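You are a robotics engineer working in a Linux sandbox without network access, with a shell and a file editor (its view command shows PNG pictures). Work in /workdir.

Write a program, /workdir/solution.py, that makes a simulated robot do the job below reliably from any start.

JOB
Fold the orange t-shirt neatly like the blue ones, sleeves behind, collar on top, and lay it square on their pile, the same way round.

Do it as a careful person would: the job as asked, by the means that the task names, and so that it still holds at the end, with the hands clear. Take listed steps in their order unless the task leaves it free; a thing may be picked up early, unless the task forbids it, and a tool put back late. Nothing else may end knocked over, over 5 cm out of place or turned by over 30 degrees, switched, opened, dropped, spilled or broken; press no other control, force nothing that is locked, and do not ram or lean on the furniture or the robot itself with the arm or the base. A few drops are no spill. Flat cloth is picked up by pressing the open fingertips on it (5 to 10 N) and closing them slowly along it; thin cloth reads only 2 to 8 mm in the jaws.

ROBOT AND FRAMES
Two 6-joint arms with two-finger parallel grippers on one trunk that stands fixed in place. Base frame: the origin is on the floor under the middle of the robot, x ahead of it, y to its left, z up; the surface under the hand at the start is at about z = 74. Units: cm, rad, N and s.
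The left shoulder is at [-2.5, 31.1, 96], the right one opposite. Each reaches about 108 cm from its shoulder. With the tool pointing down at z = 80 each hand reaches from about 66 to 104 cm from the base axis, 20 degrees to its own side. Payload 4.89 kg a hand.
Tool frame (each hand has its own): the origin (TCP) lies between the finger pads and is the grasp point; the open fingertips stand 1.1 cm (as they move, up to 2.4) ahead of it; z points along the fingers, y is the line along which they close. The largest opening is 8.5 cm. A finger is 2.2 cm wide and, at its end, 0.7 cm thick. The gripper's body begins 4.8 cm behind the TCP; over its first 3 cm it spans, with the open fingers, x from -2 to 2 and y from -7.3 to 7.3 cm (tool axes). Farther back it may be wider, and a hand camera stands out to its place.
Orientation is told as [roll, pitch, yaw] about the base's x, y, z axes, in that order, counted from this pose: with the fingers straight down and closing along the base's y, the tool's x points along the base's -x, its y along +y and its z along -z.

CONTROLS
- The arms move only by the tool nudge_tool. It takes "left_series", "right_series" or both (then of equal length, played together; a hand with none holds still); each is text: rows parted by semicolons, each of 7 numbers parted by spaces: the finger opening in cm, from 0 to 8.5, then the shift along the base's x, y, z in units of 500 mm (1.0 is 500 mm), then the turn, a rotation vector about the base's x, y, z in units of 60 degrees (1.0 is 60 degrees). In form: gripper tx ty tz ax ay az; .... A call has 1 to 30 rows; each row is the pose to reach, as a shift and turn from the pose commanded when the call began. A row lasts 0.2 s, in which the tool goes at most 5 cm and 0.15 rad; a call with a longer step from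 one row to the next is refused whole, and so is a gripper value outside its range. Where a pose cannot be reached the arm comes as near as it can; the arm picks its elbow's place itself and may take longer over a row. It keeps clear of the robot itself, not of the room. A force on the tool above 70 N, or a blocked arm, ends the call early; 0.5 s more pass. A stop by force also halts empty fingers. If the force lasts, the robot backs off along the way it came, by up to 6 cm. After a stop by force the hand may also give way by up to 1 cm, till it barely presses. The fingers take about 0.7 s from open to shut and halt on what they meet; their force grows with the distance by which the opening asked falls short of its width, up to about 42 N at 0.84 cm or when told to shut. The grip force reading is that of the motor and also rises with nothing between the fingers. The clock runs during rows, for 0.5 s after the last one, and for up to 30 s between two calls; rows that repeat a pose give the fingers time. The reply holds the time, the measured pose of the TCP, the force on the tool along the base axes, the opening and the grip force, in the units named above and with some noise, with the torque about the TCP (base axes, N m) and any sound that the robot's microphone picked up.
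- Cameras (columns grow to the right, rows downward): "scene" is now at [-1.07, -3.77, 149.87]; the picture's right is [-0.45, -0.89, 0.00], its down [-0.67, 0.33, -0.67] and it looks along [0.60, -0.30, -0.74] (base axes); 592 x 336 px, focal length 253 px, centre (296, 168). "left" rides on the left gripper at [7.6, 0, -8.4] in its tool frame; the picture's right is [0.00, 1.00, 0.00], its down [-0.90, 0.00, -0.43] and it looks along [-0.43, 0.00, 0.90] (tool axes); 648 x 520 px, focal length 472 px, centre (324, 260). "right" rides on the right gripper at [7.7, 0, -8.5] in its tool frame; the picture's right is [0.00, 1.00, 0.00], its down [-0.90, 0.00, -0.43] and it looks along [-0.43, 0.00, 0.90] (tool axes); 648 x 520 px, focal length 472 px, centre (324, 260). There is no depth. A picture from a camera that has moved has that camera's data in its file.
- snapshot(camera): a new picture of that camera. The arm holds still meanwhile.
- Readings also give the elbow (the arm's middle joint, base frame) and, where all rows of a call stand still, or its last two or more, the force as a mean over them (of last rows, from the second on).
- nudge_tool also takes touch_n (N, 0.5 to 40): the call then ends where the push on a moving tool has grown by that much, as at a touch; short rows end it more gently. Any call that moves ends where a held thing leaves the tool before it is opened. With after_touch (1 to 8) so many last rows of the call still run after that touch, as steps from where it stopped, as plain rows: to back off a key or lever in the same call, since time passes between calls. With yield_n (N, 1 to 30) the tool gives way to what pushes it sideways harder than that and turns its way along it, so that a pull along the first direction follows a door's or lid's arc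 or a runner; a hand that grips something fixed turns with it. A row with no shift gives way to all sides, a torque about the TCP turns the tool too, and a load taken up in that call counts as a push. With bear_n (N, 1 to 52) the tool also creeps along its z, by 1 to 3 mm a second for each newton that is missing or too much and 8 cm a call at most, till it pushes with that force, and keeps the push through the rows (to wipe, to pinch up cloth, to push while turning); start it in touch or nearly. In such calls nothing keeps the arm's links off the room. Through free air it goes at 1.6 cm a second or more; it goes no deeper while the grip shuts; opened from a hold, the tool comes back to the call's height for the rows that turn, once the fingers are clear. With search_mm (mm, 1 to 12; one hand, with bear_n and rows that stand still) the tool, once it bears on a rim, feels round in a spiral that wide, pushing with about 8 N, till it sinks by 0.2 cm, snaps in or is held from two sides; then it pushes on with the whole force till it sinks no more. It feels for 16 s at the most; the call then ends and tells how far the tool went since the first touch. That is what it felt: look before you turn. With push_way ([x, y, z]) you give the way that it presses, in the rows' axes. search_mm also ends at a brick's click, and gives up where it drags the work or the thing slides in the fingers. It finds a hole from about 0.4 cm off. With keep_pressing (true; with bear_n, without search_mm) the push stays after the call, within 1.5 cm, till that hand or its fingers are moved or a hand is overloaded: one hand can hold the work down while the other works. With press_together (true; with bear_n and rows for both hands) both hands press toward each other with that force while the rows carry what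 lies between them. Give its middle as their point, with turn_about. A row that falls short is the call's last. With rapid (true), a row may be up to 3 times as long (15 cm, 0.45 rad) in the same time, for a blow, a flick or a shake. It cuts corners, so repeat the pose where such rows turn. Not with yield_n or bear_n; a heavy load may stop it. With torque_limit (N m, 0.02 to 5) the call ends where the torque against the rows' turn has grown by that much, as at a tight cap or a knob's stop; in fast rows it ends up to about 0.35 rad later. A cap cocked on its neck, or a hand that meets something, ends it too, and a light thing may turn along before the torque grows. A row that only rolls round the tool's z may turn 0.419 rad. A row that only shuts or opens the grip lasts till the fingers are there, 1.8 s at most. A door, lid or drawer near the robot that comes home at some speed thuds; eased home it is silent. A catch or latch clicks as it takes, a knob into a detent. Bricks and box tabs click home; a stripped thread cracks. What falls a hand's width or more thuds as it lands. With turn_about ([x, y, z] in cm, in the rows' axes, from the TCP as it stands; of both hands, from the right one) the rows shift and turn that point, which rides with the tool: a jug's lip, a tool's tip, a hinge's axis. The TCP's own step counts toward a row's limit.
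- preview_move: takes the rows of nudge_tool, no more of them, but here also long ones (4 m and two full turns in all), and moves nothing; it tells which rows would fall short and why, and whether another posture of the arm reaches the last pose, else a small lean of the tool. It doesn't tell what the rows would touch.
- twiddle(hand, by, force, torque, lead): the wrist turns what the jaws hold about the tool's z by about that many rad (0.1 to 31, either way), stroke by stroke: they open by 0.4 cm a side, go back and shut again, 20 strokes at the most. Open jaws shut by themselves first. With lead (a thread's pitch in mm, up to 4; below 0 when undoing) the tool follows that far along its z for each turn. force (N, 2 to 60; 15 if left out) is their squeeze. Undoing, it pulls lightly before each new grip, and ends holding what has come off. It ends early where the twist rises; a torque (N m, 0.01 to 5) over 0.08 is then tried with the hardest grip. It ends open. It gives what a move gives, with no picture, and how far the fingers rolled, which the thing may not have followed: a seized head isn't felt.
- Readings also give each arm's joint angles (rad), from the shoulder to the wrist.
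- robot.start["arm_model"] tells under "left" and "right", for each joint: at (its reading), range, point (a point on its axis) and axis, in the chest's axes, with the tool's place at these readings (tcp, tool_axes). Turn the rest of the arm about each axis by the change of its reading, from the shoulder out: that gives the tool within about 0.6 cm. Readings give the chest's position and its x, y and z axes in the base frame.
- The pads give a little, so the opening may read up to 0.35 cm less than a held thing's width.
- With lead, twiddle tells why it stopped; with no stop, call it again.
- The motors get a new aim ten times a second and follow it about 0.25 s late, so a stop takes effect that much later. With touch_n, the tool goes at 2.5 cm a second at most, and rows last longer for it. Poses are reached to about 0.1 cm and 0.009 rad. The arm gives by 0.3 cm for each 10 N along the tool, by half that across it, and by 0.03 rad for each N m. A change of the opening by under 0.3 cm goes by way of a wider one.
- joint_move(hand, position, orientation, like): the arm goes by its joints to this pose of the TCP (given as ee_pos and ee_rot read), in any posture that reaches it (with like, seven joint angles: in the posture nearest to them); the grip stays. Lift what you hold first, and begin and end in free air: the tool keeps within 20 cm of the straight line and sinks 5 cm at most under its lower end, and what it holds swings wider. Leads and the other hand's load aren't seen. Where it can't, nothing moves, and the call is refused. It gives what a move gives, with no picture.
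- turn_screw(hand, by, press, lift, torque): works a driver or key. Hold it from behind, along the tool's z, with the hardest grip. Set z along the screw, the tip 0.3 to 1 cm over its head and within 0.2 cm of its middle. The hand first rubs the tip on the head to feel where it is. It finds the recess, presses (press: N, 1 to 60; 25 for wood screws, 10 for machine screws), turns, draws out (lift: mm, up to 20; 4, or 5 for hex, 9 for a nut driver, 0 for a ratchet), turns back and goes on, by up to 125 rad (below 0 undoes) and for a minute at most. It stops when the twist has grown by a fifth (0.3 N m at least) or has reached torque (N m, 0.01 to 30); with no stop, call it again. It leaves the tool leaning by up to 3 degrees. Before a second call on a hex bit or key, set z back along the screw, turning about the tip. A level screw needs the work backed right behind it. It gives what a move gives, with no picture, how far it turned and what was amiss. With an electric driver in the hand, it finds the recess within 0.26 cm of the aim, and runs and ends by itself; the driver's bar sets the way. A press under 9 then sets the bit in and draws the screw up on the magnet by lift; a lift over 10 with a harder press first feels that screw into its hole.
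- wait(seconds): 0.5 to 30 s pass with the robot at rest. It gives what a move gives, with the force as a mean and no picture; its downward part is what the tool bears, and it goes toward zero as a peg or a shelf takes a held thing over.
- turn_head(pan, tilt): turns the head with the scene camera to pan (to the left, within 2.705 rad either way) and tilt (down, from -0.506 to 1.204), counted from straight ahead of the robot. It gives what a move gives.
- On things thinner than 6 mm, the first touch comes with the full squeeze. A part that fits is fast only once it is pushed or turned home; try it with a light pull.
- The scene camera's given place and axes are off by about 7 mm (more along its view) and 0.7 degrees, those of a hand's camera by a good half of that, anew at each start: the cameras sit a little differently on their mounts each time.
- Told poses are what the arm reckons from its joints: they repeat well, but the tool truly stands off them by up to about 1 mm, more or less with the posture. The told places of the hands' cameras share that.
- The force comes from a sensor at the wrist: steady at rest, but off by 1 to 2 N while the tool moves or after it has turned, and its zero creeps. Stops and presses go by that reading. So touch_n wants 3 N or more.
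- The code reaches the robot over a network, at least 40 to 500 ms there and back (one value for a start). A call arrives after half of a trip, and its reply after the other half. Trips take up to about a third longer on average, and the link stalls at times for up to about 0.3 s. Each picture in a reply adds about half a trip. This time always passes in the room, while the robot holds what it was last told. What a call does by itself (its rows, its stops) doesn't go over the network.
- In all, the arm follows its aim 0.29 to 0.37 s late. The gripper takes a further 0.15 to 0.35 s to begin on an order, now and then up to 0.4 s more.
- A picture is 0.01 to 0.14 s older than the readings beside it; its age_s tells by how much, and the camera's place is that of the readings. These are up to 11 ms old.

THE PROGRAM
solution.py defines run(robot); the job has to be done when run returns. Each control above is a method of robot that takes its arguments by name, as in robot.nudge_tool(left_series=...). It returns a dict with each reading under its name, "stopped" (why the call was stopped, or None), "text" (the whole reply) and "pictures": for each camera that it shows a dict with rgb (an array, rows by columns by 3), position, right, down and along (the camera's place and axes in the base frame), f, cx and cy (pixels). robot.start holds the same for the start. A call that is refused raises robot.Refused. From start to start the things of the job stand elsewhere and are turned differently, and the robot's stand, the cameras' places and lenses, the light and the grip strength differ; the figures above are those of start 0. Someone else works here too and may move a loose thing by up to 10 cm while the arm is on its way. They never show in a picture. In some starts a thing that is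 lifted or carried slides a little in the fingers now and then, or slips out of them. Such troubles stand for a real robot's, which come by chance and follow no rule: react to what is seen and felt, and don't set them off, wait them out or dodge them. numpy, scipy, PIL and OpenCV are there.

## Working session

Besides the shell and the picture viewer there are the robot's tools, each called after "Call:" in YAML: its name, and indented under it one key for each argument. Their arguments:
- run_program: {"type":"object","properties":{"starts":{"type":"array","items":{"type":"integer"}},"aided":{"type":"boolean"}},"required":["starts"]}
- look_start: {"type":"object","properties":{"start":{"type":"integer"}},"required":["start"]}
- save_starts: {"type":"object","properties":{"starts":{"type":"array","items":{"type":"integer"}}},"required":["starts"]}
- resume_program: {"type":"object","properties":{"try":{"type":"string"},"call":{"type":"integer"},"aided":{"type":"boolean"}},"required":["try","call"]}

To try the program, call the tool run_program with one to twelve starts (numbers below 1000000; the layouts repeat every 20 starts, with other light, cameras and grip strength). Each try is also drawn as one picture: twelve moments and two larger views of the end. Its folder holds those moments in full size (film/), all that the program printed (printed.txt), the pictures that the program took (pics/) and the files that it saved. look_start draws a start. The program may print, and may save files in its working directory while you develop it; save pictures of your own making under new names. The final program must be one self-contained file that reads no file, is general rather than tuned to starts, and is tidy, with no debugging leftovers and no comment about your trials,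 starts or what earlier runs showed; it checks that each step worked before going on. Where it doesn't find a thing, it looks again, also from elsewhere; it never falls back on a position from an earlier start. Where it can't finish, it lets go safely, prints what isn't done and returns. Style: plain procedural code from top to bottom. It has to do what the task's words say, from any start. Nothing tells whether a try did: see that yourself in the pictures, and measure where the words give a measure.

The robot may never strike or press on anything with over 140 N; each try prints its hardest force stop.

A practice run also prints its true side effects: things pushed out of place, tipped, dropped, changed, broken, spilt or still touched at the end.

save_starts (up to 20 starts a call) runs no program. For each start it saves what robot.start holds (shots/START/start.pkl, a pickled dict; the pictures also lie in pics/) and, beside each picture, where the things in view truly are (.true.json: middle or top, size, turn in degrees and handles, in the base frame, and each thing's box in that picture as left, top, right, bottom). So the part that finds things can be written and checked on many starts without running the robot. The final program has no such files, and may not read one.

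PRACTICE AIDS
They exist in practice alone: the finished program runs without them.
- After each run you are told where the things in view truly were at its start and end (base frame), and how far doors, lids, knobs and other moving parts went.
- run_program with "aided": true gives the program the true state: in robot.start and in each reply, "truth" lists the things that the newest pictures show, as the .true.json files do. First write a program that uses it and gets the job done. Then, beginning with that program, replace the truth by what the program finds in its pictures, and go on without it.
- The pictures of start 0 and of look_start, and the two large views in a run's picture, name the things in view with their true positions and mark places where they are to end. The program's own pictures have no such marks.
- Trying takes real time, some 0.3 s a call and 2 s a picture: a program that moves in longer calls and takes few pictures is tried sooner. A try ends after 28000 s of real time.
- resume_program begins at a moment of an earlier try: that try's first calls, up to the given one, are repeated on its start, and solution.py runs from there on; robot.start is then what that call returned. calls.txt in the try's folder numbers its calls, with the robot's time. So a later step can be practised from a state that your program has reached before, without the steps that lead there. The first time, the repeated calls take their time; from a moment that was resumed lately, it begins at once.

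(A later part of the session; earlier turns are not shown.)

```bash
cd /workdir; ls; ls dev; wc -l solution.py dev/*.py; cat solution.py
```

```text
dev
pics
runs
shots
solution.py
start0
dbg.py
e1.py
e2.py
e3.py
e4.py
e5.py
fit1.py
k1.py
layouts.py
lib0.py
lib1.py
m1.py
mock.py
p0_head.py
p1_motion.py
p2_vision.py
s1.py
s2.py
s3.py
s4.py
sheet.py
t1.py
t2.py
tops.py
vis.py
   616 solution.py
    18 dev/dbg.py
    24 dev/e1.py
    20 dev/e2.py
    43 dev/e3.py
    20 dev/e4.py
    24 dev/e5.py
    34 dev/fit1.py
    25 dev/k1.py
     5 dev/layouts.py
    77 dev/lib0.py
    87 dev/lib1.py
    12 dev/m1.py
    36 dev/mock.py
    55 dev/p0_head.py
   162 dev/p1_motion.py
   120 dev/p2_vision.py
   201 dev/s1.py
   196 dev/s2.py
   248 dev/s3.py
   261 dev/s4.py
    13 dev/sheet.py
    19 dev/t1.py
    13 dev/t2.py
    35 dev/tops.py
    24 dev/vis.py
  2388 total
"""Open a crumpled orange t-shirt, fold it like the blue ones and put it on their pile.

Lengths are in cm and angles in degrees, in the robot's base frame.
"""
import cv2
import numpy as np
from scipy.optimize import least_squares
from scipy.spatial import cKDTree
from scipy.spatial.transform import Rotation

TABLE, SHELF = 74.0, 134.0
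HANDS = ("left", "right")
SIDE = {"left": 1, "right": -1}

# Arms: wrist centre to TCP, wrist link, sideways offset, and the usable length of the two long links.
TOOL, WRIST, OFFSET, REACH = 24.2, 10.0, 13.4, 80.0
TIP = 2.4

# Half of the flat shirt's outline as (up from the hem, out from the middle), from the neck to the hem.
HALF_SHIRT = np.array([(62.8, 0), (63.3, 4.5), (65, 7.9), (63.4, 9.5), (57.5, 21), (52.5, 29.5), (46.5, 37),
                       (36.8, 28.3), (40, 23.5), (0, 23.5), (0, 0)])

# Plan views cover this part of the base frame, with so many pixels to the cm.
PLAN_FROM, PLAN_TO, PLAN_SCALE = np.array([10.0, -125.0]), np.array([125.0, 35.0]), 5

# The robot, its newest reading, and the finger openings last asked for.
now = {}


# ---------------------------------------------------------------- geometry

def unit(v):
    return np.asarray(v, float) / np.linalg.norm(v)


def way(angle):
    return np.array([np.cos(np.radians(angle)), np.sin(np.radians(angle))])


def heading(v):
    return np.degrees(np.arctan2(v[1], v[0]))


def wrap(angle, period=360):
    return (angle + period / 2) % period - period / 2


def axes(angle):
    """Rows: the direction at this angle and the one to its left."""
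    return np.array([way(angle), way(angle + 90)])


def above(xy, height):
    return np.array([xy[0], xy[1], TABLE + height])

# ---------------------------------------------------------------- moving

class Trouble(Exception):
    """A step did not work."""


def ask(control, **arguments):
    now["reading"] = getattr(now["robot"], control)(**arguments)
    return now["reading"]


def leaning(angle, toward):
    """The turn that makes downward fingers point by this angle toward a heading."""
    return Rotation.from_rotvec(np.radians(angle) * np.r_[way(toward - 90), 0])


def yawed(angle):
    return Rotation.from_euler("z", angle, degrees=True)


def pointing(turn):
    return turn.apply([0, 0, -1])


def pose_of(hand):
    """A pose is the place of the closed fingertips, the hand's turn from fingers down, and its opening."""
    turn = Rotation.from_euler("xyz", now["reading"][hand + "_ee_rot"])
    return np.array(now["reading"][hand + "_ee_pos"]) + TIP * pointing(turn), turn, now["opening"][hand]


def tip_of(hand):
    return pose_of(hand)[0]


def arm_heading(hand, point):
    out = point[:2] - now["base"][hand][:2]
    return heading(out) + SIDE[hand] * np.degrees(np.arcsin(OFFSET / max(np.linalg.norm(out), OFFSET)))


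def extension(hand, tip, along):
    """How far the two long links must span to put the fingertips there, pointing along this way."""
    wrist = tip - (TOOL + TIP) * along
    normal = np.r_[way(arm_heading(hand, wrist) + 90), 0]
    span = wrist - WRIST * unit(np.cross(along, normal)) - now["base"][hand]
    return np.linalg.norm(span - normal * (span @ normal))


def within_reach(hand, tip, turn, toward=None):
    """The turn, leaned outward by as much as the arm needs to put the fingertips there and to miss the shelf."""
    toward = arm_heading(hand, tip) if toward is None else toward
    tried = []
    for lean in range(0, int(min(52 + 2 * (tip[2] - TABLE), 90)), 2):
        leaned = leaning(lean, toward) * turn
        wrist = tip - (TOOL + TIP) * pointing(leaned)
        at_shelf = max(0, min(wrist[0] + 13 - now["shelf"], wrist[2] + 13 - SHELF))
        tried.append((extension(hand, tip, pointing(leaned)) + 100 * at_shelf, lean, leaned))
        if tried[-1][0] < REACH:
            break
    return min(tried)[2]


def pose(hand, xy, height, yaw, opening=None, least=0, toward=None):
    """The pose with the fingertips at a place over the table, leaning outward by at least so much."""
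    tip = above(xy, height)
    toward = arm_heading(hand, tip) if toward is None else toward
    return tip, within_reach(hand, tip, leaning(least, toward) * yawed(yaw), toward), opening


def shifted(hand, by, opening=None):
    tip, turn, _ = pose_of(hand)
    return tip + by, within_reach(hand, tip + by, turn), opening


def series(first, poses):
    rows = []
    for tip, turn, opening in poses:
        shift = tip - TIP * pointing(turn) - first[0] + TIP * pointing(first[1])
        row = [opening, *(shift / 50), *((turn * first[1].inv()).as_rotvec() / np.radians(60))]
        rows.append(" ".join(f"{value:.5f}" for value in row))
    return "; ".join(rows)


def play(rows, **options):
    """Send each hand through its poses, one to a row."""
    rows = {hand: [pose_of(hand)] + poses for hand, poses in rows.items()}
    for i in range(0, max(map(len, rows.values())) - 1, 30):
        texts = {hand + "_series": series(poses[i], poses[i + 1:i + 31]) for hand, poses in rows.items()}
        stopped = ask("nudge_tool", **texts, **options)["stopped"]
        if stopped and "touch_n" in options:
            return
        if stopped:
            raise Trouble(stopped)


def travel(ways, step=4.6, rest=0, **options):
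    """Move the hands in step through their lists of poses, in straight lines."""
    rows = {hand: [pose_of(hand)] for hand in ways}
    for i in range(max(map(len, ways.values()))):
        legs = {}
        for hand, poses in ways.items():
            (tip, turn, opening), goal = rows[hand][-1], poses[min(i, len(poses) - 1)]
            legs[hand] = (tip, turn, goal[0] - tip, (goal[1] * turn.inv()).as_rotvec(),
                          opening if goal[2] is None else goal[2])
        count = max(1 + int(max(np.linalg.norm(leg[2]) / step, np.linalg.norm(leg[3]) / 0.14)) for leg in legs.values())
        for hand, (tip, turn, shift, twist, opening) in legs.items():
            rows[hand] += [(tip + part * shift, Rotation.from_rotvec(part * twist) * turn, opening)
                           for part in np.arange(1, count + 1) / count]
    for hand in ways:
        now["opening"][hand] = rows[hand][-1][2]
    play({hand: poses[1:] + poses[-1:] * rest for hand, poses in rows.items()}, **options)
    for hand in ways:
        if not options and np.linalg.norm(tip_of(hand) - rows[hand][-1][0]) > 4:
            raise Trouble(f"the {hand} hand fell short")


def pinch(spots, opening=4.5, surface=0.0, tilt=0, even=False):
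    """Press on the cloth and gather it at a spot: from both sides if even, else one finger sweeps in from the edge.

    For each hand: the spot, the heading along which the fingers close on it, and roughly the yaw wanted.
    """
    ways, rows = {}, {}
    sweep = 0 if even else opening / 2
    for hand, (spot, inward, near) in spots.items():
        yaw = near + wrap(inward + 90 - near, 180)
        outward = arm_heading(hand, spot)
        tip = above(spot - sweep * way(inward), surface + 0.6)
        turn = within_reach(hand, above(spot, -1), leaning(tilt, inward) * yawed(yaw), outward + wrap(yaw - outward, 180))
        tip[2] += 1.1 * abs(turn.apply([1, 0, 0])[2])
        high = tip - 10 * pointing(turn)
        ways[hand] = [(high, within_reach(hand, high, turn), opening), (tip + [0, 0, 1], turn, None), (tip, turn, None)]
    travel(ways)
    for hand, (_, inward, _) in spots.items():
        tip, turn, _ = pose_of(hand)
        creep, along = turn.apply([0.2, 0, 0]), np.r_[sweep * way(inward), 0]
        parts = np.r_[np.zeros(4), np.linspace(0, 1, 10), 1, 1]
        rows[hand] = [(tip + part * along + (1 - k % 2) * creep, turn, opening * (1 - part))
                      for k, part in enumerate(parts)]
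        now["opening"][hand] = 0.0
    play(rows, bear_n=7)


def check_hold(*hands):
    for hand in hands:
        if now["reading"][hand + "_width"] < 0.08:
            raise Trouble(f"the {hand} hand holds no cloth")


def stretch(most=8.0, force=4):
    """Draw the hands apart till the cloth is taut; gives the distance between them."""
    apart = unit(tip_of("left") - tip_of("right"))
    travel({hand: [shifted(hand, SIDE[hand] * most * apart)] for hand in HANDS}, step=0.5, touch_n=force)
    check_hold(*HANDS)
    return np.linalg.norm(tip_of("left") - tip_of("right"))


def let_go(outward, opening=4.0):
    """Open each hand toward the cloth's edge, given as a heading, and lift it off."""
    steps = [(0.25, 0), (1.0, 0), (1.8, 0), (2.1, 0.2), (2.3, 1.5), (2.3, 10)]
    travel({hand: [shifted(hand, np.r_[out * way(angle), up], opening) for out, up in steps]
            for hand, angle in outward.items()})



# ---------------------------------------------------------------- seeing

def plan_view(picture, height=0.4):
    """The picture projected on a level plane (rows along x, columns along y), with the table made mid grey."""
    xs, ys = (np.arange(a, b, 1 / PLAN_SCALE, dtype=np.float32) for a, b in zip(PLAN_FROM, PLAN_TO))
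    eye = picture["position"]
    u, v, depth = (np.add.outer((xs - eye[0]) * a[0], (ys - eye[1]) * a[1] + (TABLE + height - eye[2]) * a[2])
                   for a in (picture["right"], picture["down"], picture["along"]))
    zoom = picture["f"] / np.maximum(depth, 0.01)
    view = cv2.remap(cv2.GaussianBlur(picture["rgb"].astype(np.float32), (0, 0), 0.7),
                     np.float32(u * zoom + picture["cx"] - 0.5), np.float32(v * zoom + picture["cy"] - 0.5),
                     cv2.INTER_LINEAR)
    some = view[::6, ::6].reshape(-1, 3)
    grey = some[(some.min(1) > 40) & (some.max(1) < 1.6 * some.min(1))]
    return view * np.float32(128 / np.median(grey, 0)) if len(grey) > 20 else view


def colour_mask(view, colour):
    r, g, b = cv2.split(view + 6)
    if colour == "orange":
        mask = (r > 1.6 * g) & (r > 1.9 * b) & (r > 40)
    elif colour == "blue":
        mask = (b > 1.4 * r) & (b > 1.15 * g) & (b > 28) & (g < 140)
    else:
        mask = (g > 1.2 * r) & (g > 1.15 * b) & (g > 35)
    return cv2.morphologyEx(np.uint8(mask), cv2.MORPH_OPEN, np.ones((3, 3)))


def outline(view, colour, least=60):
    """The border of the largest patch of a colour, as points in order; None if there is no such patch."""
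    gap = 15 if colour == "green" else 3
    mask = cv2.morphologyEx(colour_mask(view, colour), cv2.MORPH_CLOSE, np.ones((gap, gap)))
    borders = cv2.findContours(mask, cv2.RETR_EXTERNAL, cv2.CHAIN_APPROX_NONE)[0]
    border = max(borders, key=cv2.contourArea, default=None)
    if border is None or cv2.contourArea(border) < least * PLAN_SCALE ** 2:
        return None
    return border[:, 0, ::-1] / PLAN_SCALE + PLAN_FROM


def area(points):
    return cv2.contourArea(np.float32(points))


def middle(points):
    m = cv2.moments(np.float32(points))
    return np.array([m["m10"], m["m01"]]) / m["m00"]


def farthest(points, direction, band=0.4):
    reach = points @ unit(direction)
    best = points[reach.argmax()]
    return points[(reach > reach.max() - band) & (np.linalg.norm(points - best, axis=1) < 3)].mean(0)


def polyline(corners, step=0.5):
    run = np.r_[0, np.cumsum(np.linalg.norm(np.diff(corners, axis=0), axis=1))]
    at = np.arange(0, run[-1], step)
    return np.c_[np.interp(at, run, corners[:, 0]), np.interp(at, run, corners[:, 1])]


def find_collar(border, half_width=19):
    """Match the shape of neck and shoulders: the point between the collar's tips, the way it faces, the misfit."""
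    top = HALF_SHIRT[:7] - [HALF_SHIRT[2, 0], 0]
    shape = polyline(np.r_[top[:0:-1] * [1, -1], top])
    shape = shape[abs(shape[:, 1]) < half_width]
    tree = cKDTree(border)
    even = polyline(np.r_[border, border[:1]][::3], 1.0)
    guesses = []
    for a, b in zip(even, np.roll(even, -17, 0)):
        centre, angle = (a + b) / 2, heading(b - a) + 90
        if cv2.pointPolygonTest(np.float32(even), tuple(centre + 5 * way(angle)), False) > 0:
            angle += 180
        guesses.append([*centre, angle])

    def gaps(pose):
        return tree.query(shape @ axes(pose[2]) + pose[:2])[0]

    guesses.sort(key=lambda pose: np.mean(gaps(pose) ** 2))
    best = min((least_squares(gaps, pose, diff_step=1e-3, x_scale=[1, 1, 5], max_nfev=20) for pose in guesses[:4]),
               key=lambda fit: fit.cost)
    return best.x[:2], wrap(best.x[2]), np.sqrt(np.mean(best.fun ** 2))


def shows_print(view, border):
    """Whether the pale print on the shirt's chest is in sight."""
    inside = np.zeros(view.shape[:2], np.uint8)
    cv2.fillPoly(inside, [np.int32((border - PLAN_FROM)[:, ::-1] * PLAN_SCALE)], 1)
    inside = cv2.erode(inside, np.ones((15, 15))) > 0
    red, green, _ = np.median(view[inside], 0)
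    pale = inside & (view[..., 1] > 1.55 * green) & (view[..., 0] > 0.9 * red)
    return pale.sum() > 5 * PLAN_SCALE ** 2


def fit_box(border, near=0.0):
    """The rectangle round a folded shirt: its middle, the heading of its length (close to near), length and width."""
    angle = near + wrap(cv2.minAreaRect(np.float32(border))[2] - near, 90)
    for _ in range(2):
        local = border @ axes(angle).T
        low, high = local.min(0), local.max(0)
        centre, size = (low + high) / 2, high - low
        local -= centre
        flanks = [local[(abs(local[:, 0] + 1) < 0.36 * size[0]) & (s * local[:, 1] > 0)] for s in (1, -1)]
        lines = np.array([np.polyfit(*flank.T, 1) for flank in flanks])
        centre = np.array([centre[0], centre[1] + lines[:, 1].mean()]) @ axes(angle)
        angle += np.degrees(np.arctan(lines[:, 0].mean()))
    return centre, angle, size[0], lines[0, 1] - lines[1, 1]


def table_front(view, pile):
    """The x of the table's near edge: the sharpest long step in colour this side of the pile's outline."""
    low, high = (np.int32((corner - PLAN_FROM) * PLAN_SCALE) for corner in (pile.min(0), pile.max(0)))
    band = view[:max(low[0] - 3, 0), low[1]:high[1]]
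    rows = np.flatnonzero(band.min((1, 2)) > 0)[3:][-14 * PLAN_SCALE:]
    if len(rows) < 8:
        return pile[:, 0].min() - 1
    profile = np.log(np.median(band[rows], 1))
    return PLAN_FROM[0] + rows[np.linalg.norm(profile[4:] - profile[:-4], axis=1).argmax() + 2] / PLAN_SCALE


import time
T0 = time.time()
def note(*a):
    with open('log.txt', 'a') as f:
< truncated lines 401-413 >
..._width'] < 2.5 else min(8.5, now['reading'][h + '_width'])) for h in HANDS}
LAYOUTS = {0: [32.93, -50.11, 104.25, 46.94, -6.76, 111.79], 1: [50.55, -56.59, 109.98, 47.02, -6.35, 110.78], 2: [43.17, -66.59, 107.57, 47.07, -5.77, 111.09], 3: [58.47, -49.72, 102.78, 47.23, -4.84, 111.58], 4: [38.52, -49.88, 110.94, 47.27, -4.11, 110.93], 5: [50.26, -55.19, 103.13, 56.03, -2.47, 109.34], 6: [41.7, -43.96, 108.82, 47.49, 0.13, 111.74], 7: [40.43, -57.96, 102.9, 47.44, 0.47, 111.15], 8: [50.08, -58.61, 112.17, 55.79, -5.5, 102.53], 9: [43.55, -47.57, 109.65, 47.07, -5.92, 110.36], 10: [46.25, -62.89, 109.38, 47.11, -5.54, 111.25], 11: [40.55, -62.72, 108.52, 55.88, -4.54, 109.07], 12: [43.59, -58.86, 111.73, 47.3, -3.71, 111.81], 13: [58.31, -50.08, 107.08, 47.49, 1.75, 111.92], 14: [48.2, -63.61, 112.04, 56.05, -1.25, 108.2], 15: [37.39, -55.16, 109.92, 56.01, -1.73, 107.06], 16: [37.87, -58.6, 102.67, 55.94, -3.88, 109.04], 17: [37.56, -56.5, 109.97, 55.62, -7.01, 102.78], 18: [47.2, -65.5, 108.27, 56.03, -2.19, 106.49], 19: [39.09, -57.04, 111.26, 55.74, -5.84, 102.16]}
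# ---------------------------------------------------------------- steps

def picture_from(hand):
    return now["robot"].snapshot(camera=hand)["pictures"][hand]


def parked():
    return pose("left", (40, 24), 32, -30, 8.5)


def overview(height=0.5):
    travel({"left": [parked()], "right": [pose("right", (38, -36), 70.6, 0, 8.5)]})
    view = plan_view(picture_from("right"), height)
    return view, outline(view, "orange")


def look_down_at(xy, height):
    travel({"right": [pose("right", xy - np.array([3, 0]), 44, 0, 8.5, least=-20, toward=0)]})
    return picture_from("right")


def survey():
    view, heap = overview(1.5)
    rag, pile = outline(view, "green"), outline(view, "blue")
    picture = look_down_at(np.array([middle(pile)[0], pile[:, 1].max() - 14]), 3)
    pile = outline(plan_view(picture, 3), "blue")
    now["shelf"] = table_front(plan_view(picture, 0), pile) + 57
    return {"front": table_front(plan_view(picture, 0), pile), "left": rag[:, 1].min(), "rag": rag, "pile": pile}, heap


def pair(centre, angle, span, height, yaws, least=0):
    """Poses of both hands, the left one toward this angle from the centre."""
    return {hand: pose(hand, centre + SIDE[hand] * span / 2 * way(angle), height, yaw, least=least)
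            for hand, yaw in zip(HANDS, yaws)}


def together(*stations, **options):
    travel({hand: [station[hand] for station in stations] for hand in HANDS}, **options)


def open_out(room, heap):
    front, left = room["front"], room["left"]
    tip = heap[np.linalg.norm(heap - middle(heap), axis=1).argmax()]
    inward = heading(middle(heap) - tip)
    pinch({"right": (tip + 3.5 * way(inward), inward + 90, 20)}, opening=7, surface=0.2, even=True); log('pinch 1')
    x = front + 22
    travel({"right": [pose("right", (50, -30), 40, 30, least=30), pose("right", (x, left - 4), 80.5, 30, least=55),
                      pose("right", (x, left - 29.5), 65.3, 15, least=45), pose("right", (x, left - 55), 48, 0, least=30)],
            "left": [parked()] * 3 + [pose("left", (x - 5, left - 1), 30, -60)]}); log('trail')
    check_hold("right")
    tail = outline(plan_view(picture_from("left")), "orange", 20)
    tip = farthest(tail, (0, 1))
    inward = heading(tail[abs(np.linalg.norm(tail - tip, axis=1) - 5) < 0.5].mean(0) - tip)
    pinch({"left": (tip + 4 * way(inward), inward + 90, -80)}, opening=6, surface=0.2, even=True); log('pinch 2', tip, inward)
    x = front + 5
    travel({"left": [pose("left", (x + 12, left - 6), 34, -80), pose("left", (x, left + 4), 48, -70)],
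            "right": [pose("right", (x + 12, left - 58), 48, 20), pose("right", (x, left - 62), 48, 45)]})
    span = stretch(8, 3) - 1.5; log('diagonal', span)
    travel({"left": [pose("left", (x + 4, left + 7), 39, -70), pose("left", (x + 47, left + 6), 15, -70), pose("left", (x + 45, left - 14), 7, -70)],
            "right": [pose("right", (x + 4, left + 7 - span), 39, 45), pose("right", (x + 47, left + 7 - span), 4, 45)]})
    let_go({"left": 90, "right": -90}); log('laid')


def shoulder_edge(b):
    return np.interp(abs(b), HALF_SHIRT[:7, 1], HALF_SHIRT[:7, 0])


def shirt_point(collar, a, b):
    return collar[0] + np.array([a - HALF_SHIRT[2, 0], b]) @ axes(collar[1])


def lift_by_shoulders(collar, spots, bite):
    pinch({hand: (shirt_point(collar, shoulder_edge(b) - bite, b), collar[1] + 180, -60) for hand, b in spots.items()}, opening=bite + 1)
    log('shoulders')


def on(box, a, b):
    return box[0] + np.array([a, b]) @ axes(box[1])


def strip_place(room):
    """Where the long strip is to lie, slanting as far as the left arm allows: its collar and the way that faces."""
    for angle in range(52, 91, 2):
        u, v = axes(angle)
        x = max(room["front"] + 2, 33) + 65 * u[0] - 14 * v[0]
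        edge = polyline(np.array([(-40, 14), (-3, 14), (0, 8), (0, -8)])) @ axes(angle) + [x, 0]
        y = max(y for y in np.arange(-40, room["left"] + 3, 0.5) if cKDTree(room["rag"]).query(edge + [0, y])[0].min() > 2.5)
        if np.linalg.norm(np.array([x, y]) - 6 * u - 14 * v - now["base"]["left"][:2]) < 106.5:
            break
    return np.array([x, y]), angle


def make_strip(room, collar, B, roll, top, bias, drop):
    front, left = room["front"], room["left"]
    bite = 3.0
    hang = shoulder_edge(B) - bite
    lift_by_shoulders(collar, {"left": -B, "right": 20}, bite)
    x, y = max(front + 3, 37), left - 15
    def both(x, h, least=0):
        return {"left": pose("left", (x, y), h, -90 + bias, least=least), "right": pose("right", (x, y - 19.7 - B), h - drop, -90, least=least)}
    together({h: shifted(h, [3, 3, 15]) for h in HANDS}, both(x + 8, 55), both(x, 64), rest=4); log('hanging')
    check_hold(*HANDS)
    together(both(x + 25, 42, 25), both(x + 46, 24, 30), step=3.5); log('semi')
    travel({"right": [shifted("right", [1, 0, 0.5], 8.5), shifted("right", [2, 0, 1]), shifted("right", [2.5, 0, 2]), shifted("right", [0, 0, 5]), pose("right", (x + 3, y - 15), 42, 0)]})
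    border = outline(plan_view(picture_from("right")), "orange")
    near = border[border[:, 0] < border[:, 0].min() + 12]
    p = np.array([0, (near[:, 1].min() + near[:, 1].max()) / 2 + B + 0.5]); log('hem', near[:, 1].min(), near[:, 1].max())
    p[0] = near[abs(near[:, 1] - p[1]) < 1, 0].min()
    pinch({"right": (p + [2.8, 0], 90, 0)}, opening=5, even=True); log('hem pinch', p)
    span = hang - 4
    end, angle = strip_place(room); note('place', end, angle)
    first = {"left": pose("left", (x + 38, y), 38, -90 + bias, least=30), "right": pose("right", (x + 4, y - 14), 14, 10)}
    second = pair(np.array([x + 18, left - 28]), 40, span - 3, 42, (-50, 40))
    end = on((end, angle), -65 + (hang + 2.8) / 2, B + 1)
    def at(s, height, slack=0, roll=0):
        poses = pair(end + s * way(angle + 90), angle, span - slack, height, (angle - 90, angle))
        p = poses["left"]
        poses["left"] = (p[0], leaning(roll, angle - 90) * p[1], None)
        return poses
    together(first, second, at(3.5, 52))
    span = stretch(4, 3.5); log('span', span)
    span = np.clip(span, hang - 0.5, hang + 2.5)
    together(at(2.3 - top, top + 4.2), at(-top - 1.2, top), step=2.5); log('reverse'); peek('right')
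    together(at(-10.5, 15, 1, roll / 2), at(0, 2.5, 3, roll), step=2.5); log('z laid')
    steps = {"left": [(0.1, 0), (0.3, 0), (1.0, -0.5), (2, -1), (3.5, -1), (4.5, 0), (4.5, 10)],
             "right": [(0.1, 0), (0.2, 0), (0.3, 0), (0.4, 0), (1.0, 0.5), (2, 2), (2, 10)]}
    travel({h: [shifted(h, np.r_[SIDE[h] * out * way(angle), up], 4) for out, up in steps[h]] for h in HANDS})
    return angle


def tuck(room, box, border, back, H, direct):
    angle = box[1]
    u, v = axes(angle)
    local = (border - box[0]) @ axes(angle).T
    a = box[2] / 2 - 36.7
    sides = {h: SIDE[h] * (SIDE[h] * local[abs(local[:, 0] - a) < 1.5, 1]).max() for h in HANDS}
    inset, yaw = 2.3, angle - 90
    pinch({h: (on(box, a, sides[h] - SIDE[h] * inset), angle, yaw) for h in HANDS}, opening=6, surface=0.4, even=True)
    log('fold pinch')
    centre, span = on(box, a, (sides["left"] + sides["right"]) / 2), sides["left"] - sides["right"] - 2 * inset + 0.5
    def at(s, h):
        return pair(centre - s * u, angle + 90, span, h, (yaw, yaw))
    def clear(p):
        return p[0] > 39 + max(0, -50 - p[1]) * 0.3 and np.linalg.norm(p[:2] - now["base"]["left"][:2]) < 107
    end = 64.5 - back - H
    while not clear(at(end, 2.5)["left"][0]):
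        end, back = end - 1, back + 1
    note('back', back, 'end', end)
    together(at(-back / 2 + 4, H - 2), at(-back, H), at(end - 13, min(H, 18)), at(end - 4.5, 10), at(end, 2.5), step=3); log('tucked')
    travel({h: [shifted(h, np.r_[-out * u, 0] - up * pointing(pose_of(h)[1]), 4.5) for out, up in [(0.2, 0), (0.5, 0), (1, 0), (1.5, 0.2), (1.5, 2), (1.5, 10)]] for h in HANDS[:2 - direct]})
    return centre + (15 - end) * u, angle


def towing_path(start, pull, goal, final, length=22.0):
    """A curve for the towed corner, and the heading of the shirt's diagonal on the way, that ends as wanted."""
    def tow(swing):
        bend = goal + swing * way(max(final + 143, 0))
        path = np.array([start, start + 6 * way(pull), bend + 20 * unit(start - bend), bend, goal])
        for _ in range(3):
            path = np.r_[path[:1], np.stack([0.75 * path[:-1] + 0.25 * path[1:], 0.25 * path[:-1] + 0.75 * path[1:]], 1).reshape(-1, 2), path[-1:]]
        path = polyline(path[::-1], 1.0)[::-1]
        tail, pulls = start - length * way(pull), []
        for point in path:
            pulls.append(pull + wrap(heading(point - tail) - pull))
            tail = point - length * way(pulls[-1])
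        return path, pulls
    return min(map(tow, range(1, 55)), key=lambda tried: abs(tried[1][-1] - final))


def tow(room, box, border, height, direct):
    goal = fit_box(room["pile"]); note('goal', *goal)
    pull = box[1] - 143
    travel({"left": [pose("left", (room["front"] + 26, room["left"] - 22), 54, -80, 8.5, least=20, toward=-90)]}); peek('left')
    if not direct:
        spot = farthest(border, way(box[1] - 135)) - 4.5 * way(pull)
        pinch({"right": (spot, pull + 180, pull + 90)}, opening=6, surface=0.7, tilt=12); log('corner')
    spot = tip_of("right")[:2]
    target = goal[0] + 19 * way(goal[1] - 143)
    path, pulls = towing_path(spot, pull, target, goal[1] - 143); note('path', path[::10], np.array(pulls[::-10]))
    poses = [pose("right", p, min(height, 6 + np.linalg.norm(p - target) / 12), a + (53 + min(3 * i, 15) if direct else 90)) for i, (p, a) in enumerate(zip(path[::-3][::-1], pulls[::-3][::-1]))]
    for part in (poses[:-8], poses[-8:-3], poses[-3:]):
        travel({"right": part}, step=3.5); peek('left'); log('towing')
    let_go({"right": goal[1] - (165 if direct else 143)}, 5)
    return goal


def adjust(goal, box, how):
    shift, turn = goal[0] - box[0], np.radians(goal[1] - box[1])
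    need = 90 * abs(turn) / 11
    shift = shift * max(1, need / np.linalg.norm(shift))
    angle = heading(shift)
    u, v = axes(angle)
    line = -v * 90 * turn / np.linalg.norm(shift) + np.outer(np.arange(-30, 30, 0.1), u)
    inset = {1: 2.5, 2: 6, 3: -0.8}[how]
    depth = (np.array(box[2:]) / 2 - abs(line @ axes(box[1]).T)).min(1)
    line = line[depth >= min(inset, depth.max())]
    r = line[0] if how == 3 else line[-1]
    move = shift + turn * np.array([-r[1], r[0]])
    local = r @ axes(box[1]).T
    edge = box[1] + (90 if box[2] / 2 - abs(local[0]) < box[3] / 2 - abs(local[1]) else 0)
    note('adjust', how, 'error', (goal[0] - box[0]) @ axes(box[1]).T, np.degrees(turn), 'at', local, 'move', move @ axes(box[1]).T)
    spot = box[0] + r
    yaw = wrap(edge + 90 + 45, 180) - 45
    if how == 1:
        pinch({"right": (spot, edge, yaw)}, opening=4.5, surface=4.4, even=True); log('pinched')
        travel({"right": [shifted("right", np.r_[move / 3, 1.5]), shifted("right", np.r_[move * 1.0 + 0.3 * u, 1.5])]}, step=1)
        travel({"right": [shifted("right", [0, 0, z], 4) for z in (0.1, 0.2, 0.3, 0.4, 2, 10)]})
    elif how == 2:
        travel({"right": [pose("right", spot, 14, yaw, 6), pose("right", spot, 5.5, yaw)]})
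        travel({"right": [shifted("right", [0, 0, -2])]}, step=0.2, touch_n=3); log('touch')
        tip, t, _ = pose_of("right")
        play({"right": [(tip + np.r_[move * k, 0], t, 6) for k in np.linspace(0.1, 1, 8)]}, bear_n=3); log('slid')
        travel({"right": [shifted("right", [0, 0, 10])]})
    else:
        travel({"right": [pose("right", spot - 1.5 * u, 14, yaw, 5), pose("right", spot - 1.5 * u, 3.9, yaw)]})
        travel({"right": [pose("right", spot + move + 0.7 * u, 3.9, yaw)]}, step=0.8); log('pushed')
        travel({"right": [shifted("right", np.r_[-1.5 * u, 0.3]), shifted("right", np.r_[-2 * u, 10])]})


def trial(n):
    B, roll, top, bias, drop, back, H, height, direct, how = v = {
        0: (11, 0, 25, -25, 4, 35, 20, 8, 1, 1), 5: (11, 40, 25, -25, 4, 35, 18, 8, 1, 2), 6: (11, 0, 24.3, -25, 2, 33, 17, 7, 1, 3),
        9: (11.6, 40, 25, -10, 4, 35, 20, 8, 1, 1), 10: (11, 40, 25, -25, 2, 35, 20, 7, 1, 3), 11: (11.6, 40, 25, -25, 4, 30, 18, 8, 0, 2),
        13: (11, 0, 25, -10, 4, 35, 20, 7, 1, 2), 14: (11.6, 40, 24.3, -25, 2, 28, 18, 8, 1, 3), 15: (11, 40, 25, -40, 4, 35, 20, 8, 0, 1),
        17: (11.6, 0, 24.3, -40, 4, 28, 16, 7, 1, 1), 18: (11, 40, 25.5, -10, 2, 32, 20, 7, 0, 3), 19: (11.6, 40, 25, -25, 4, 36, 20, 8, 1, 2)}[n]
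    note(n, *v)
    room, heap = survey(); log('survey', room['front'], room['left'])
    open_out(room, heap)
    view, border = overview()
    collar = find_collar(border); log('collar', *collar, area(border), shows_print(view, border))
    if collar[2] > 0.55:
        return
    angle = make_strip(room, collar, B, roll, top, bias, drop)
    view, border = overview(1.0)
    box = fit_box(border, angle); log('strip', *box)
    if box[3] > 36 or box[2] < 55: return
    centre, angle = tuck(room, box, border, back, H, direct)
    if direct:
        travel({"left": [pose("left", centre + [-10, 22], 25, -60, 8.5), pose("left", centre + [-8, 14], 48, -60, 8.5)]})
        border = outline(plan_view(picture_from("left"), 2), "orange")
    else:
        travel({"left": [parked()]})
        border = outline(plan_view(look_down_at(centre, 2), 2), "orange")
        travel({"right": [pose("right", centre + [5, -22], 20, 0)]})
    box = fit_box(border, angle); log('package', *box)
    if box[2] > 46 or box[3] > 40: return
    goal = tow(room, box, border, height, direct)
    for k in range(3):
        border = outline(plan_view(look_down_at(goal[0] + [3, 0], 5), 5.3), "orange")
        box = fit_box(border, goal[1]); log('end', *box)
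        if k < 2:
            adjust(goal, box, how)


def run(robot):
    begin(robot)
    try:
        trial(layout())
    except Exception as e:
        import traceback
        note(traceback.format_exc()[-900:]); log('trouble'); peek()
```

Call:
run_program:
  starts: [20,25,26,29,30,31,33,34,35,37,38,39]
  aided: true

```text
start 20: the program ran to its end; ended at 171 s after 61 calls; force stops 0; side effects: none; picture: runs/013_start20/film.png
truly, at the start (base frame, cm): orange t-shirt middle [54.3, -30.1, 78.4], its own corners (two of the hem, then the upper outer ends) [[44.9, -29.7, 74.4], [55.6, -28.4, 74.2], [44.6, -41.8, 75.2], [48.3, -23.3, 74.1]], the middle of its top edge [64.9, -34.8, 74.4], 12% lying open; folded blue t-shirt middle [52.5, -89.9, 76.9], turned -80.0 degrees; folded blue t-shirt middle [53.9, -88.4, 74.9], turned -83.0 degrees; green rag middle [67.7, 2.6, 76.1], its own corners [[68.2, 8.7, 74.2], [59.5, 5.1, 74.2], [75.1, 4.7, 76.4], [77.9, 3.9, 74.1]], 24% lying open
truly, at the end (base frame, cm): orange t-shirt middle [50.3, -88.5, 79.3], its own corners (two of the hem, then the upper outer ends) [[54.2, -84.0, 78.5], [63.2, -88.5, 78.9], [55.3, -80.8, 81.3], [58.0, -93.4, 80.0]], the middle of its top edge [67.5, -81.7, 78.1], 25% lying open; folded blue t-shirt middle [52.5, -92.1, 76.9], turned -87.0 degrees

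start 25: the program ran to its end; ended at 0 s after 1 calls; force stops 0; side effects: none; picture: runs/013_start25/film.png
truly, at the start (base frame, cm): orange t-shirt middle [54.7, -27.7, 78.4], its own corners (two of the hem, then the upper outer ends) [[45.3, -27.3, 74.4], [56.0, -26.0, 74.2], [45.0, -39.4, 75.2], [48.7, -20.9, 74.1]], the middle of its top edge [65.3, -32.4, 74.4], 12% lying open; folded blue t-shirt middle [53.6, -69.4, 76.9], turned -100.0 degrees; folded blue t-shirt middle [55.1, -69.2, 74.9], turned -102.0 degrees; green rag middle [67.7, 12.6, 76.1], its own corners [[68.1, 18.7, 74.2], [59.5, 15.1, 74.2], [75.1, 14.7, 76.4], [77.9, 13.9, 74.1]], 24% lying open
truly, at the end (base frame, cm): orange t-shirt middle [54.7, -27.7, 78.4], its own corners (two of the hem, then the upper outer ends) [[45.3, -27.3, 74.4], [56.0, -26.0, 74.2], [45.0, -39.4, 75.2], [48.7, -20.9, 74.1]], the middle of its top edge [65.3, -32.4, 74.4], 12% lying open; folded blue t-shirt middle [53.6, -69.4, 76.9], turned -100.0 degrees; folded blue t-shirt middle [55.1, -69.2, 74.9], turned -102.0 degrees; green rag middle [67.7, 12.6, 76.1], its own corners [[68.1, 18.7, 74.2], [59.5, 15.1, 74.2], [75.1, 14.7, 76.4], [77.9, 13.9, 74.1]], 24% lying open

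start 26: the program ran to its end; ended at 0 s after 1 calls; force stops 0; side effects: none; picture: runs/013_start26/film.png
truly, at the start (base frame, cm): orange t-shirt middle [57.8, -27.4, 78.4], its own corners (two of the hem, then the upper outer ends) [[48.5, -25.7, 74.4], [59.3, -25.8, 74.2], [46.6, -37.7, 75.2], [52.8, -19.8, 74.1]], the middle of its top edge [67.6, -33.4, 74.4], 12% lying open; folded blue t-shirt middle [59.0, -81.5, 76.9], turned -101.0 degrees; folded blue t-shirt middle [60.5, -81.2, 74.9], turned -104.0 degrees
truly, at the end (base frame, cm): orange t-shirt middle [57.8, -27.4, 78.4], its own corners (two of the hem, then the upper outer ends) [[48.5, -25.7, 74.4], [59.3, -25.8, 74.2], [46.6, -37.7, 75.2], [52.8, -19.8, 74.1]], the middle of its top edge [67.6, -33.4, 74.4], 12% lying open; folded blue t-shirt middle [59.0, -81.5, 76.9], turned -101.0 degrees; folded blue t-shirt middle [60.5, -81.2, 74.9], turned -104.0 degrees

start 29: the program ran to its end; ended at 0 s after 1 calls; force stops 0; side effects: none; picture: runs/013_start29/film.png
truly, at the start (base frame, cm): orange t-shirt middle [56.2, -40.0, 78.4], its own corners (two of the hem, then the upper outer ends) [[47.0, -38.2, 74.4], [57.8, -38.4, 74.2], [45.0, -50.2, 75.2], [51.3, -32.3, 74.1]], the middle of its top edge [66.0, -46.1, 74.4], 12% lying open; green rag middle [67.7, -7.4, 76.1], its own corners [[68.2, -1.3, 74.2], [59.5, -4.9, 74.2], [75.2, -5.3, 76.4], [77.9, -6.1, 74.1]], 24% lying open
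truly, at the end (base frame, cm): orange t-shirt middle [56.2, -40.0, 78.4], its own corners (two of the hem, then the upper outer ends) [[47.0, -38.2, 74.4], [57.8, -38.4, 74.2], [45.0, -50.2, 75.2], [51.3, -32.3, 74.1]], the middle of its top edge [66.0, -46.1, 74.4], 12% lying open; green rag middle [67.7, -7.4, 76.1], its own corners [[68.2, -1.3, 74.2], [59.5, -4.9, 74.2], [75.2, -5.3, 76.4], [77.9, -6.1, 74.1]], 24% lying open

start 30: the program ran to its end; ended at 170 s after 63 calls; force stops 0; side effects: none; picture: runs/013_start30/film.png
truly, at the start (base frame, cm): orange t-shirt middle [53.4, -35.3, 78.4], its own corners (two of the hem, then the upper outer ends) [[44.0, -34.5, 74.5], [54.8, -33.6, 74.2], [43.3, -46.6, 75.2], [47.6, -28.2, 74.1]], the middle of its top edge [63.8, -40.4, 74.4], 12% lying open; green rag middle [62.7, 2.6, 76.1], its own corners [[63.2, 8.7, 74.2], [54.5, 5.1, 74.2], [70.1, 4.7, 76.4], [72.9, 3.9, 74.1]], 24% lying open; folded blue t-shirt middle [47.0, -80.5, 76.9], turned -100.0 degrees; folded blue t-shirt middle [48.5, -80.4, 74.9], turned -102.0 degrees
truly, at the end (base frame, cm): orange t-shirt middle [45.6, -79.2, 79.3], its own corners (two of the hem, then the upper outer ends) [[53.9, -74.8, 79.2], [55.1, -82.2, 78.6], [51.7, -73.4, 79.4], [50.4, -85.8, 79.9]], the middle of its top edge [65.1, -81.6, 77.1], 26% lying open; folded blue t-shirt middle [44.6, -81.8, 76.9], turned -106.0 degrees

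start 31: the program ran to its end; ended at 0 s after 1 calls; force stops 0; side effects: none; picture: runs/013_start31/film.png
truly, at the start (base frame, cm): orange t-shirt middle [53.6, -43.1, 78.4], its own corners (two of the hem, then the upper outer ends) [[44.1, -43.5, 74.4], [54.7, -41.2, 74.2], [45.0, -55.6, 75.2], [47.0, -36.8, 74.1]], the middle of its top edge [64.5, -46.8, 74.4], 12% lying open; green rag middle [62.7, -2.4, 76.1], its own corners [[63.2, 3.7, 74.2], [54.5, 0.1, 74.2], [70.2, -0.3, 76.4], [72.9, -1.1, 74.1]], 24% lying open
truly, at the end (base frame, cm): orange t-shirt middle [53.6, -43.1, 78.4], its own corners (two of the hem, then the upper outer ends) [[44.1, -43.5, 74.4], [54.7, -41.2, 74.2], [45.0, -55.6, 75.2], [47.0, -36.8, 74.1]], the middle of its top edge [64.5, -46.8, 74.4], 12% lying open; green rag middle [62.7, -2.4, 76.1], its own corners [[63.2, 3.7, 74.2], [54.5, 0.1, 74.2], [70.2, -0.3, 76.4], [72.9, -1.1, 74.1]], 24% lying open

start 33: the program ran to its end; ended at 165 s after 63 calls; force stops 0; side effects: none; picture: runs/013_start33/film.png
truly, at the start (base frame, cm): orange t-shirt middle [61.6, -23.8, 78.4], its own corners (two of the hem, then the upper outer ends) [[52.6, -20.9, 74.4], [63.4, -22.4, 74.2], [49.2, -32.5, 75.2], [57.6, -15.6, 74.1]], the middle of its top edge [70.6, -31.1, 74.4], 12% lying open; green rag middle [77.7, 7.6, 76.1], its own corners [[78.1, 13.7, 74.2], [69.5, 10.1, 74.2], [85.1, 9.7, 76.4], [87.9, 8.9, 74.1]], 24% lying open; folded blue t-shirt middle [61.3, -76.5, 76.9], turned -93.0 degrees; folded blue t-shirt middle [62.9, -76.6, 74.9], turned -96.0 degrees
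truly, at the end (base frame, cm): orange t-shirt middle [58.7, -74.7, 79.2], its own corners (two of the hem, then the upper outer ends) [[63.4, -72.4, 78.5], [71.6, -78.2, 78.7], [63.2, -67.8, 80.2], [59.2, -56.1, 76.7]], the middle of its top edge [78.1, -82.4, 78.1], 30% lying open; folded blue t-shirt middle [61.2, -76.5, 76.9], turned -93.0 degrees

start 34: the program ran to its end; ended at 192 s after 67 calls; force stops 0; side effects: none; picture: runs/013_start34/film.png
truly, at the start (base frame, cm): orange t-shirt middle [60.5, -29.4, 78.4], its own corners (two of the hem, then the upper outer ends) [[51.1, -28.8, 74.4], [61.9, -27.7, 74.2], [50.6, -40.9, 75.2], [54.7, -22.4, 74.1]], the middle of its top edge [71.0, -34.3, 74.4], 12% lying open; green rag middle [72.7, 2.6, 76.1], its own corners [[73.2, 8.7, 74.2], [64.5, 5.1, 74.2], [80.1, 4.7, 76.4], [82.9, 3.9, 74.1]], 24% lying open
truly, at the end (base frame, cm): orange t-shirt middle [54.6, -83.9, 79.3], its own corners (two of the hem, then the upper outer ends) [[57.1, -82.1, 78.4], [66.0, -87.5, 79.7], [57.6, -80.2, 79.8], [60.3, -89.6, 79.6]], the middle of its top edge [73.3, -82.3, 78.1], 27% lying open; folded blue t-shirt middle [55.3, -85.6, 76.9], turned -91.0 degrees

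start 35: the program ran to its end; ended at 187 s after 63 calls; force stops 0; side effects: none; picture: runs/013_start35/film.png
truly, at the start (base frame, cm): orange t-shirt middle [58.3, -43.0, 78.4], its own corners (two of the hem, then the upper outer ends) [[48.9, -41.9, 74.4], [59.7, -41.3, 74.2], [47.8, -54.0, 75.2], [52.7, -35.8, 74.1]], the middle of its top edge [68.5, -48.4, 74.4], 12% lying open; green rag middle [72.7, -2.4, 76.1], its own corners [[73.2, 3.7, 74.2], [64.5, 0.1, 74.2], [80.2, -0.3, 76.4], [82.9, -1.1, 74.1]], 24% lying open
truly, at the end (base frame, cm): orange t-shirt middle [56.4, -89.5, 79.2], its own corners (two of the hem, then the upper outer ends) [[66.8, -88.2, 78.5], [67.2, -94.8, 79.4], [62.1, -82.1, 79.5], [64.5, -98.9, 79.7]], the middle of its top edge [74.8, -91.0, 78.0], 26% lying open; folded blue t-shirt middle [55.7, -91.7, 76.9], turned -104.0 degrees

start 37: the program ran to its end; ended at 167 s after 63 calls; force stops 0; side effects: none; picture: runs/013_start37/film.png
truly, at the start (base frame, cm): orange t-shirt middle [47.4, -27.0, 78.4], its own corners (two of the hem, then the upper outer ends) [[38.0, -26.1, 74.4], [48.8, -25.3, 74.2], [37.2, -38.2, 75.2], [41.7, -19.9, 74.1]], the middle of its top edge [57.7, -32.2, 74.4], 12% lying open; folded blue t-shirt middle [48.5, -79.7, 76.9], turned -99.0 degrees; green rag middle [62.7, 7.6, 76.1], its own corners [[63.1, 13.7, 74.2], [54.5, 10.1, 74.2], [70.1, 9.7, 76.4], [72.9, 8.9, 74.1]], 24% lying open; folded blue t-shirt middle [50.1, -79.7, 74.9], turned -101.0 degrees
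truly, at the end (base frame, cm): orange t-shirt middle [46.3, -78.0, 79.2], its own corners (two of the hem, then the upper outer ends) [[55.5, -74.7, 78.5], [57.1, -83.3, 78.9], [53.0, -75.3, 78.6], [51.7, -85.6, 79.2]], the middle of its top edge [65.2, -78.8, 78.1], 29% lying open; folded blue t-shirt middle [47.8, -80.2, 76.9], turned -100.0 degrees

start 38: the program ran to its end; ended at 0 s after 1 calls; force stops 0; side effects: none; picture: runs/013_start38/film.png
truly, at the start (base frame, cm): orange t-shirt middle [51.5, -38.5, 78.4], its own corners (two of the hem, then the upper outer ends) [[42.0, -38.0, 74.4], [52.8, -36.7, 74.2], [41.8, -50.2, 75.2], [45.4, -31.6, 74.1]], the middle of its top edge [62.0, -43.1, 74.4], 12% lying open; folded blue t-shirt middle [48.9, -83.5, 76.9], turned -84.0 degrees; folded blue t-shirt middle [50.3, -82.3, 74.9], turned -86.0 degrees; green rag middle [62.7, 2.6, 76.1], its own corners [[63.2, 8.6, 74.2], [54.5, 5.1, 74.2], [70.2, 4.7, 76.4], [72.9, 3.8, 74.1]], 24% lying open
truly, at the end (base frame, cm): orange t-shirt middle [51.5, -38.5, 78.4], its own corners (two of the hem, then the upper outer ends) [[42.0, -38.0, 74.4], [52.8, -36.7, 74.2], [41.8, -50.2, 75.2], [45.4, -31.6, 74.1]], the middle of its top edge [62.0, -43.1, 74.4], 12% lying open; folded blue t-shirt middle [48.9, -83.5, 76.9], turned -84.0 degrees; folded blue t-shirt middle [50.3, -82.3, 74.9], turned -86.0 degrees; green rag middle [62.7, 2.6, 76.1], its own corners [[63.2, 8.6, 74.2], [54.5, 5.1, 74.2], [70.2, 4.7, 76.4], [72.9, 3.8, 74.1]], 24% lying open

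start 39: the program ran to its end; ended at 192 s after 63 calls; force stops 0; side effects: none; picture: runs/013_start39/film.png
truly, at the start (base frame, cm): orange t-shirt middle [60.7, -33.5, 78.4], its own corners (two of the hem, then the upper outer ends) [[51.4, -31.8, 74.4], [62.3, -31.9, 74.2], [49.6, -43.8, 75.2], [55.7, -25.9, 74.1]], the middle of its top edge [70.6, -39.5, 74.4], 12% lying open; green rag middle [77.7, 2.6, 76.1], its own corners [[78.2, 8.7, 74.2], [69.5, 5.1, 74.2], [85.1, 4.7, 76.4], [87.9, 3.9, 74.1]], 24% lying open; folded blue t-shirt middle [63.2, -80.5, 76.9], turned -85.0 degrees; folded blue t-shirt middle [64.7, -79.5, 74.9], turned -87.0 degrees
truly, at the end (base frame, cm): orange t-shirt middle [63.0, -79.6, 79.1], its own corners (two of the hem, then the upper outer ends) [[70.3, -73.1, 77.5], [73.1, -77.3, 79.0], [67.0, -71.6, 79.4], [69.9, -87.0, 79.6]], the middle of its top edge [81.0, -78.3, 75.2], 26% lying open; folded blue t-shirt middle [59.9, -85.8, 76.9], turned -104.0 degrees
```

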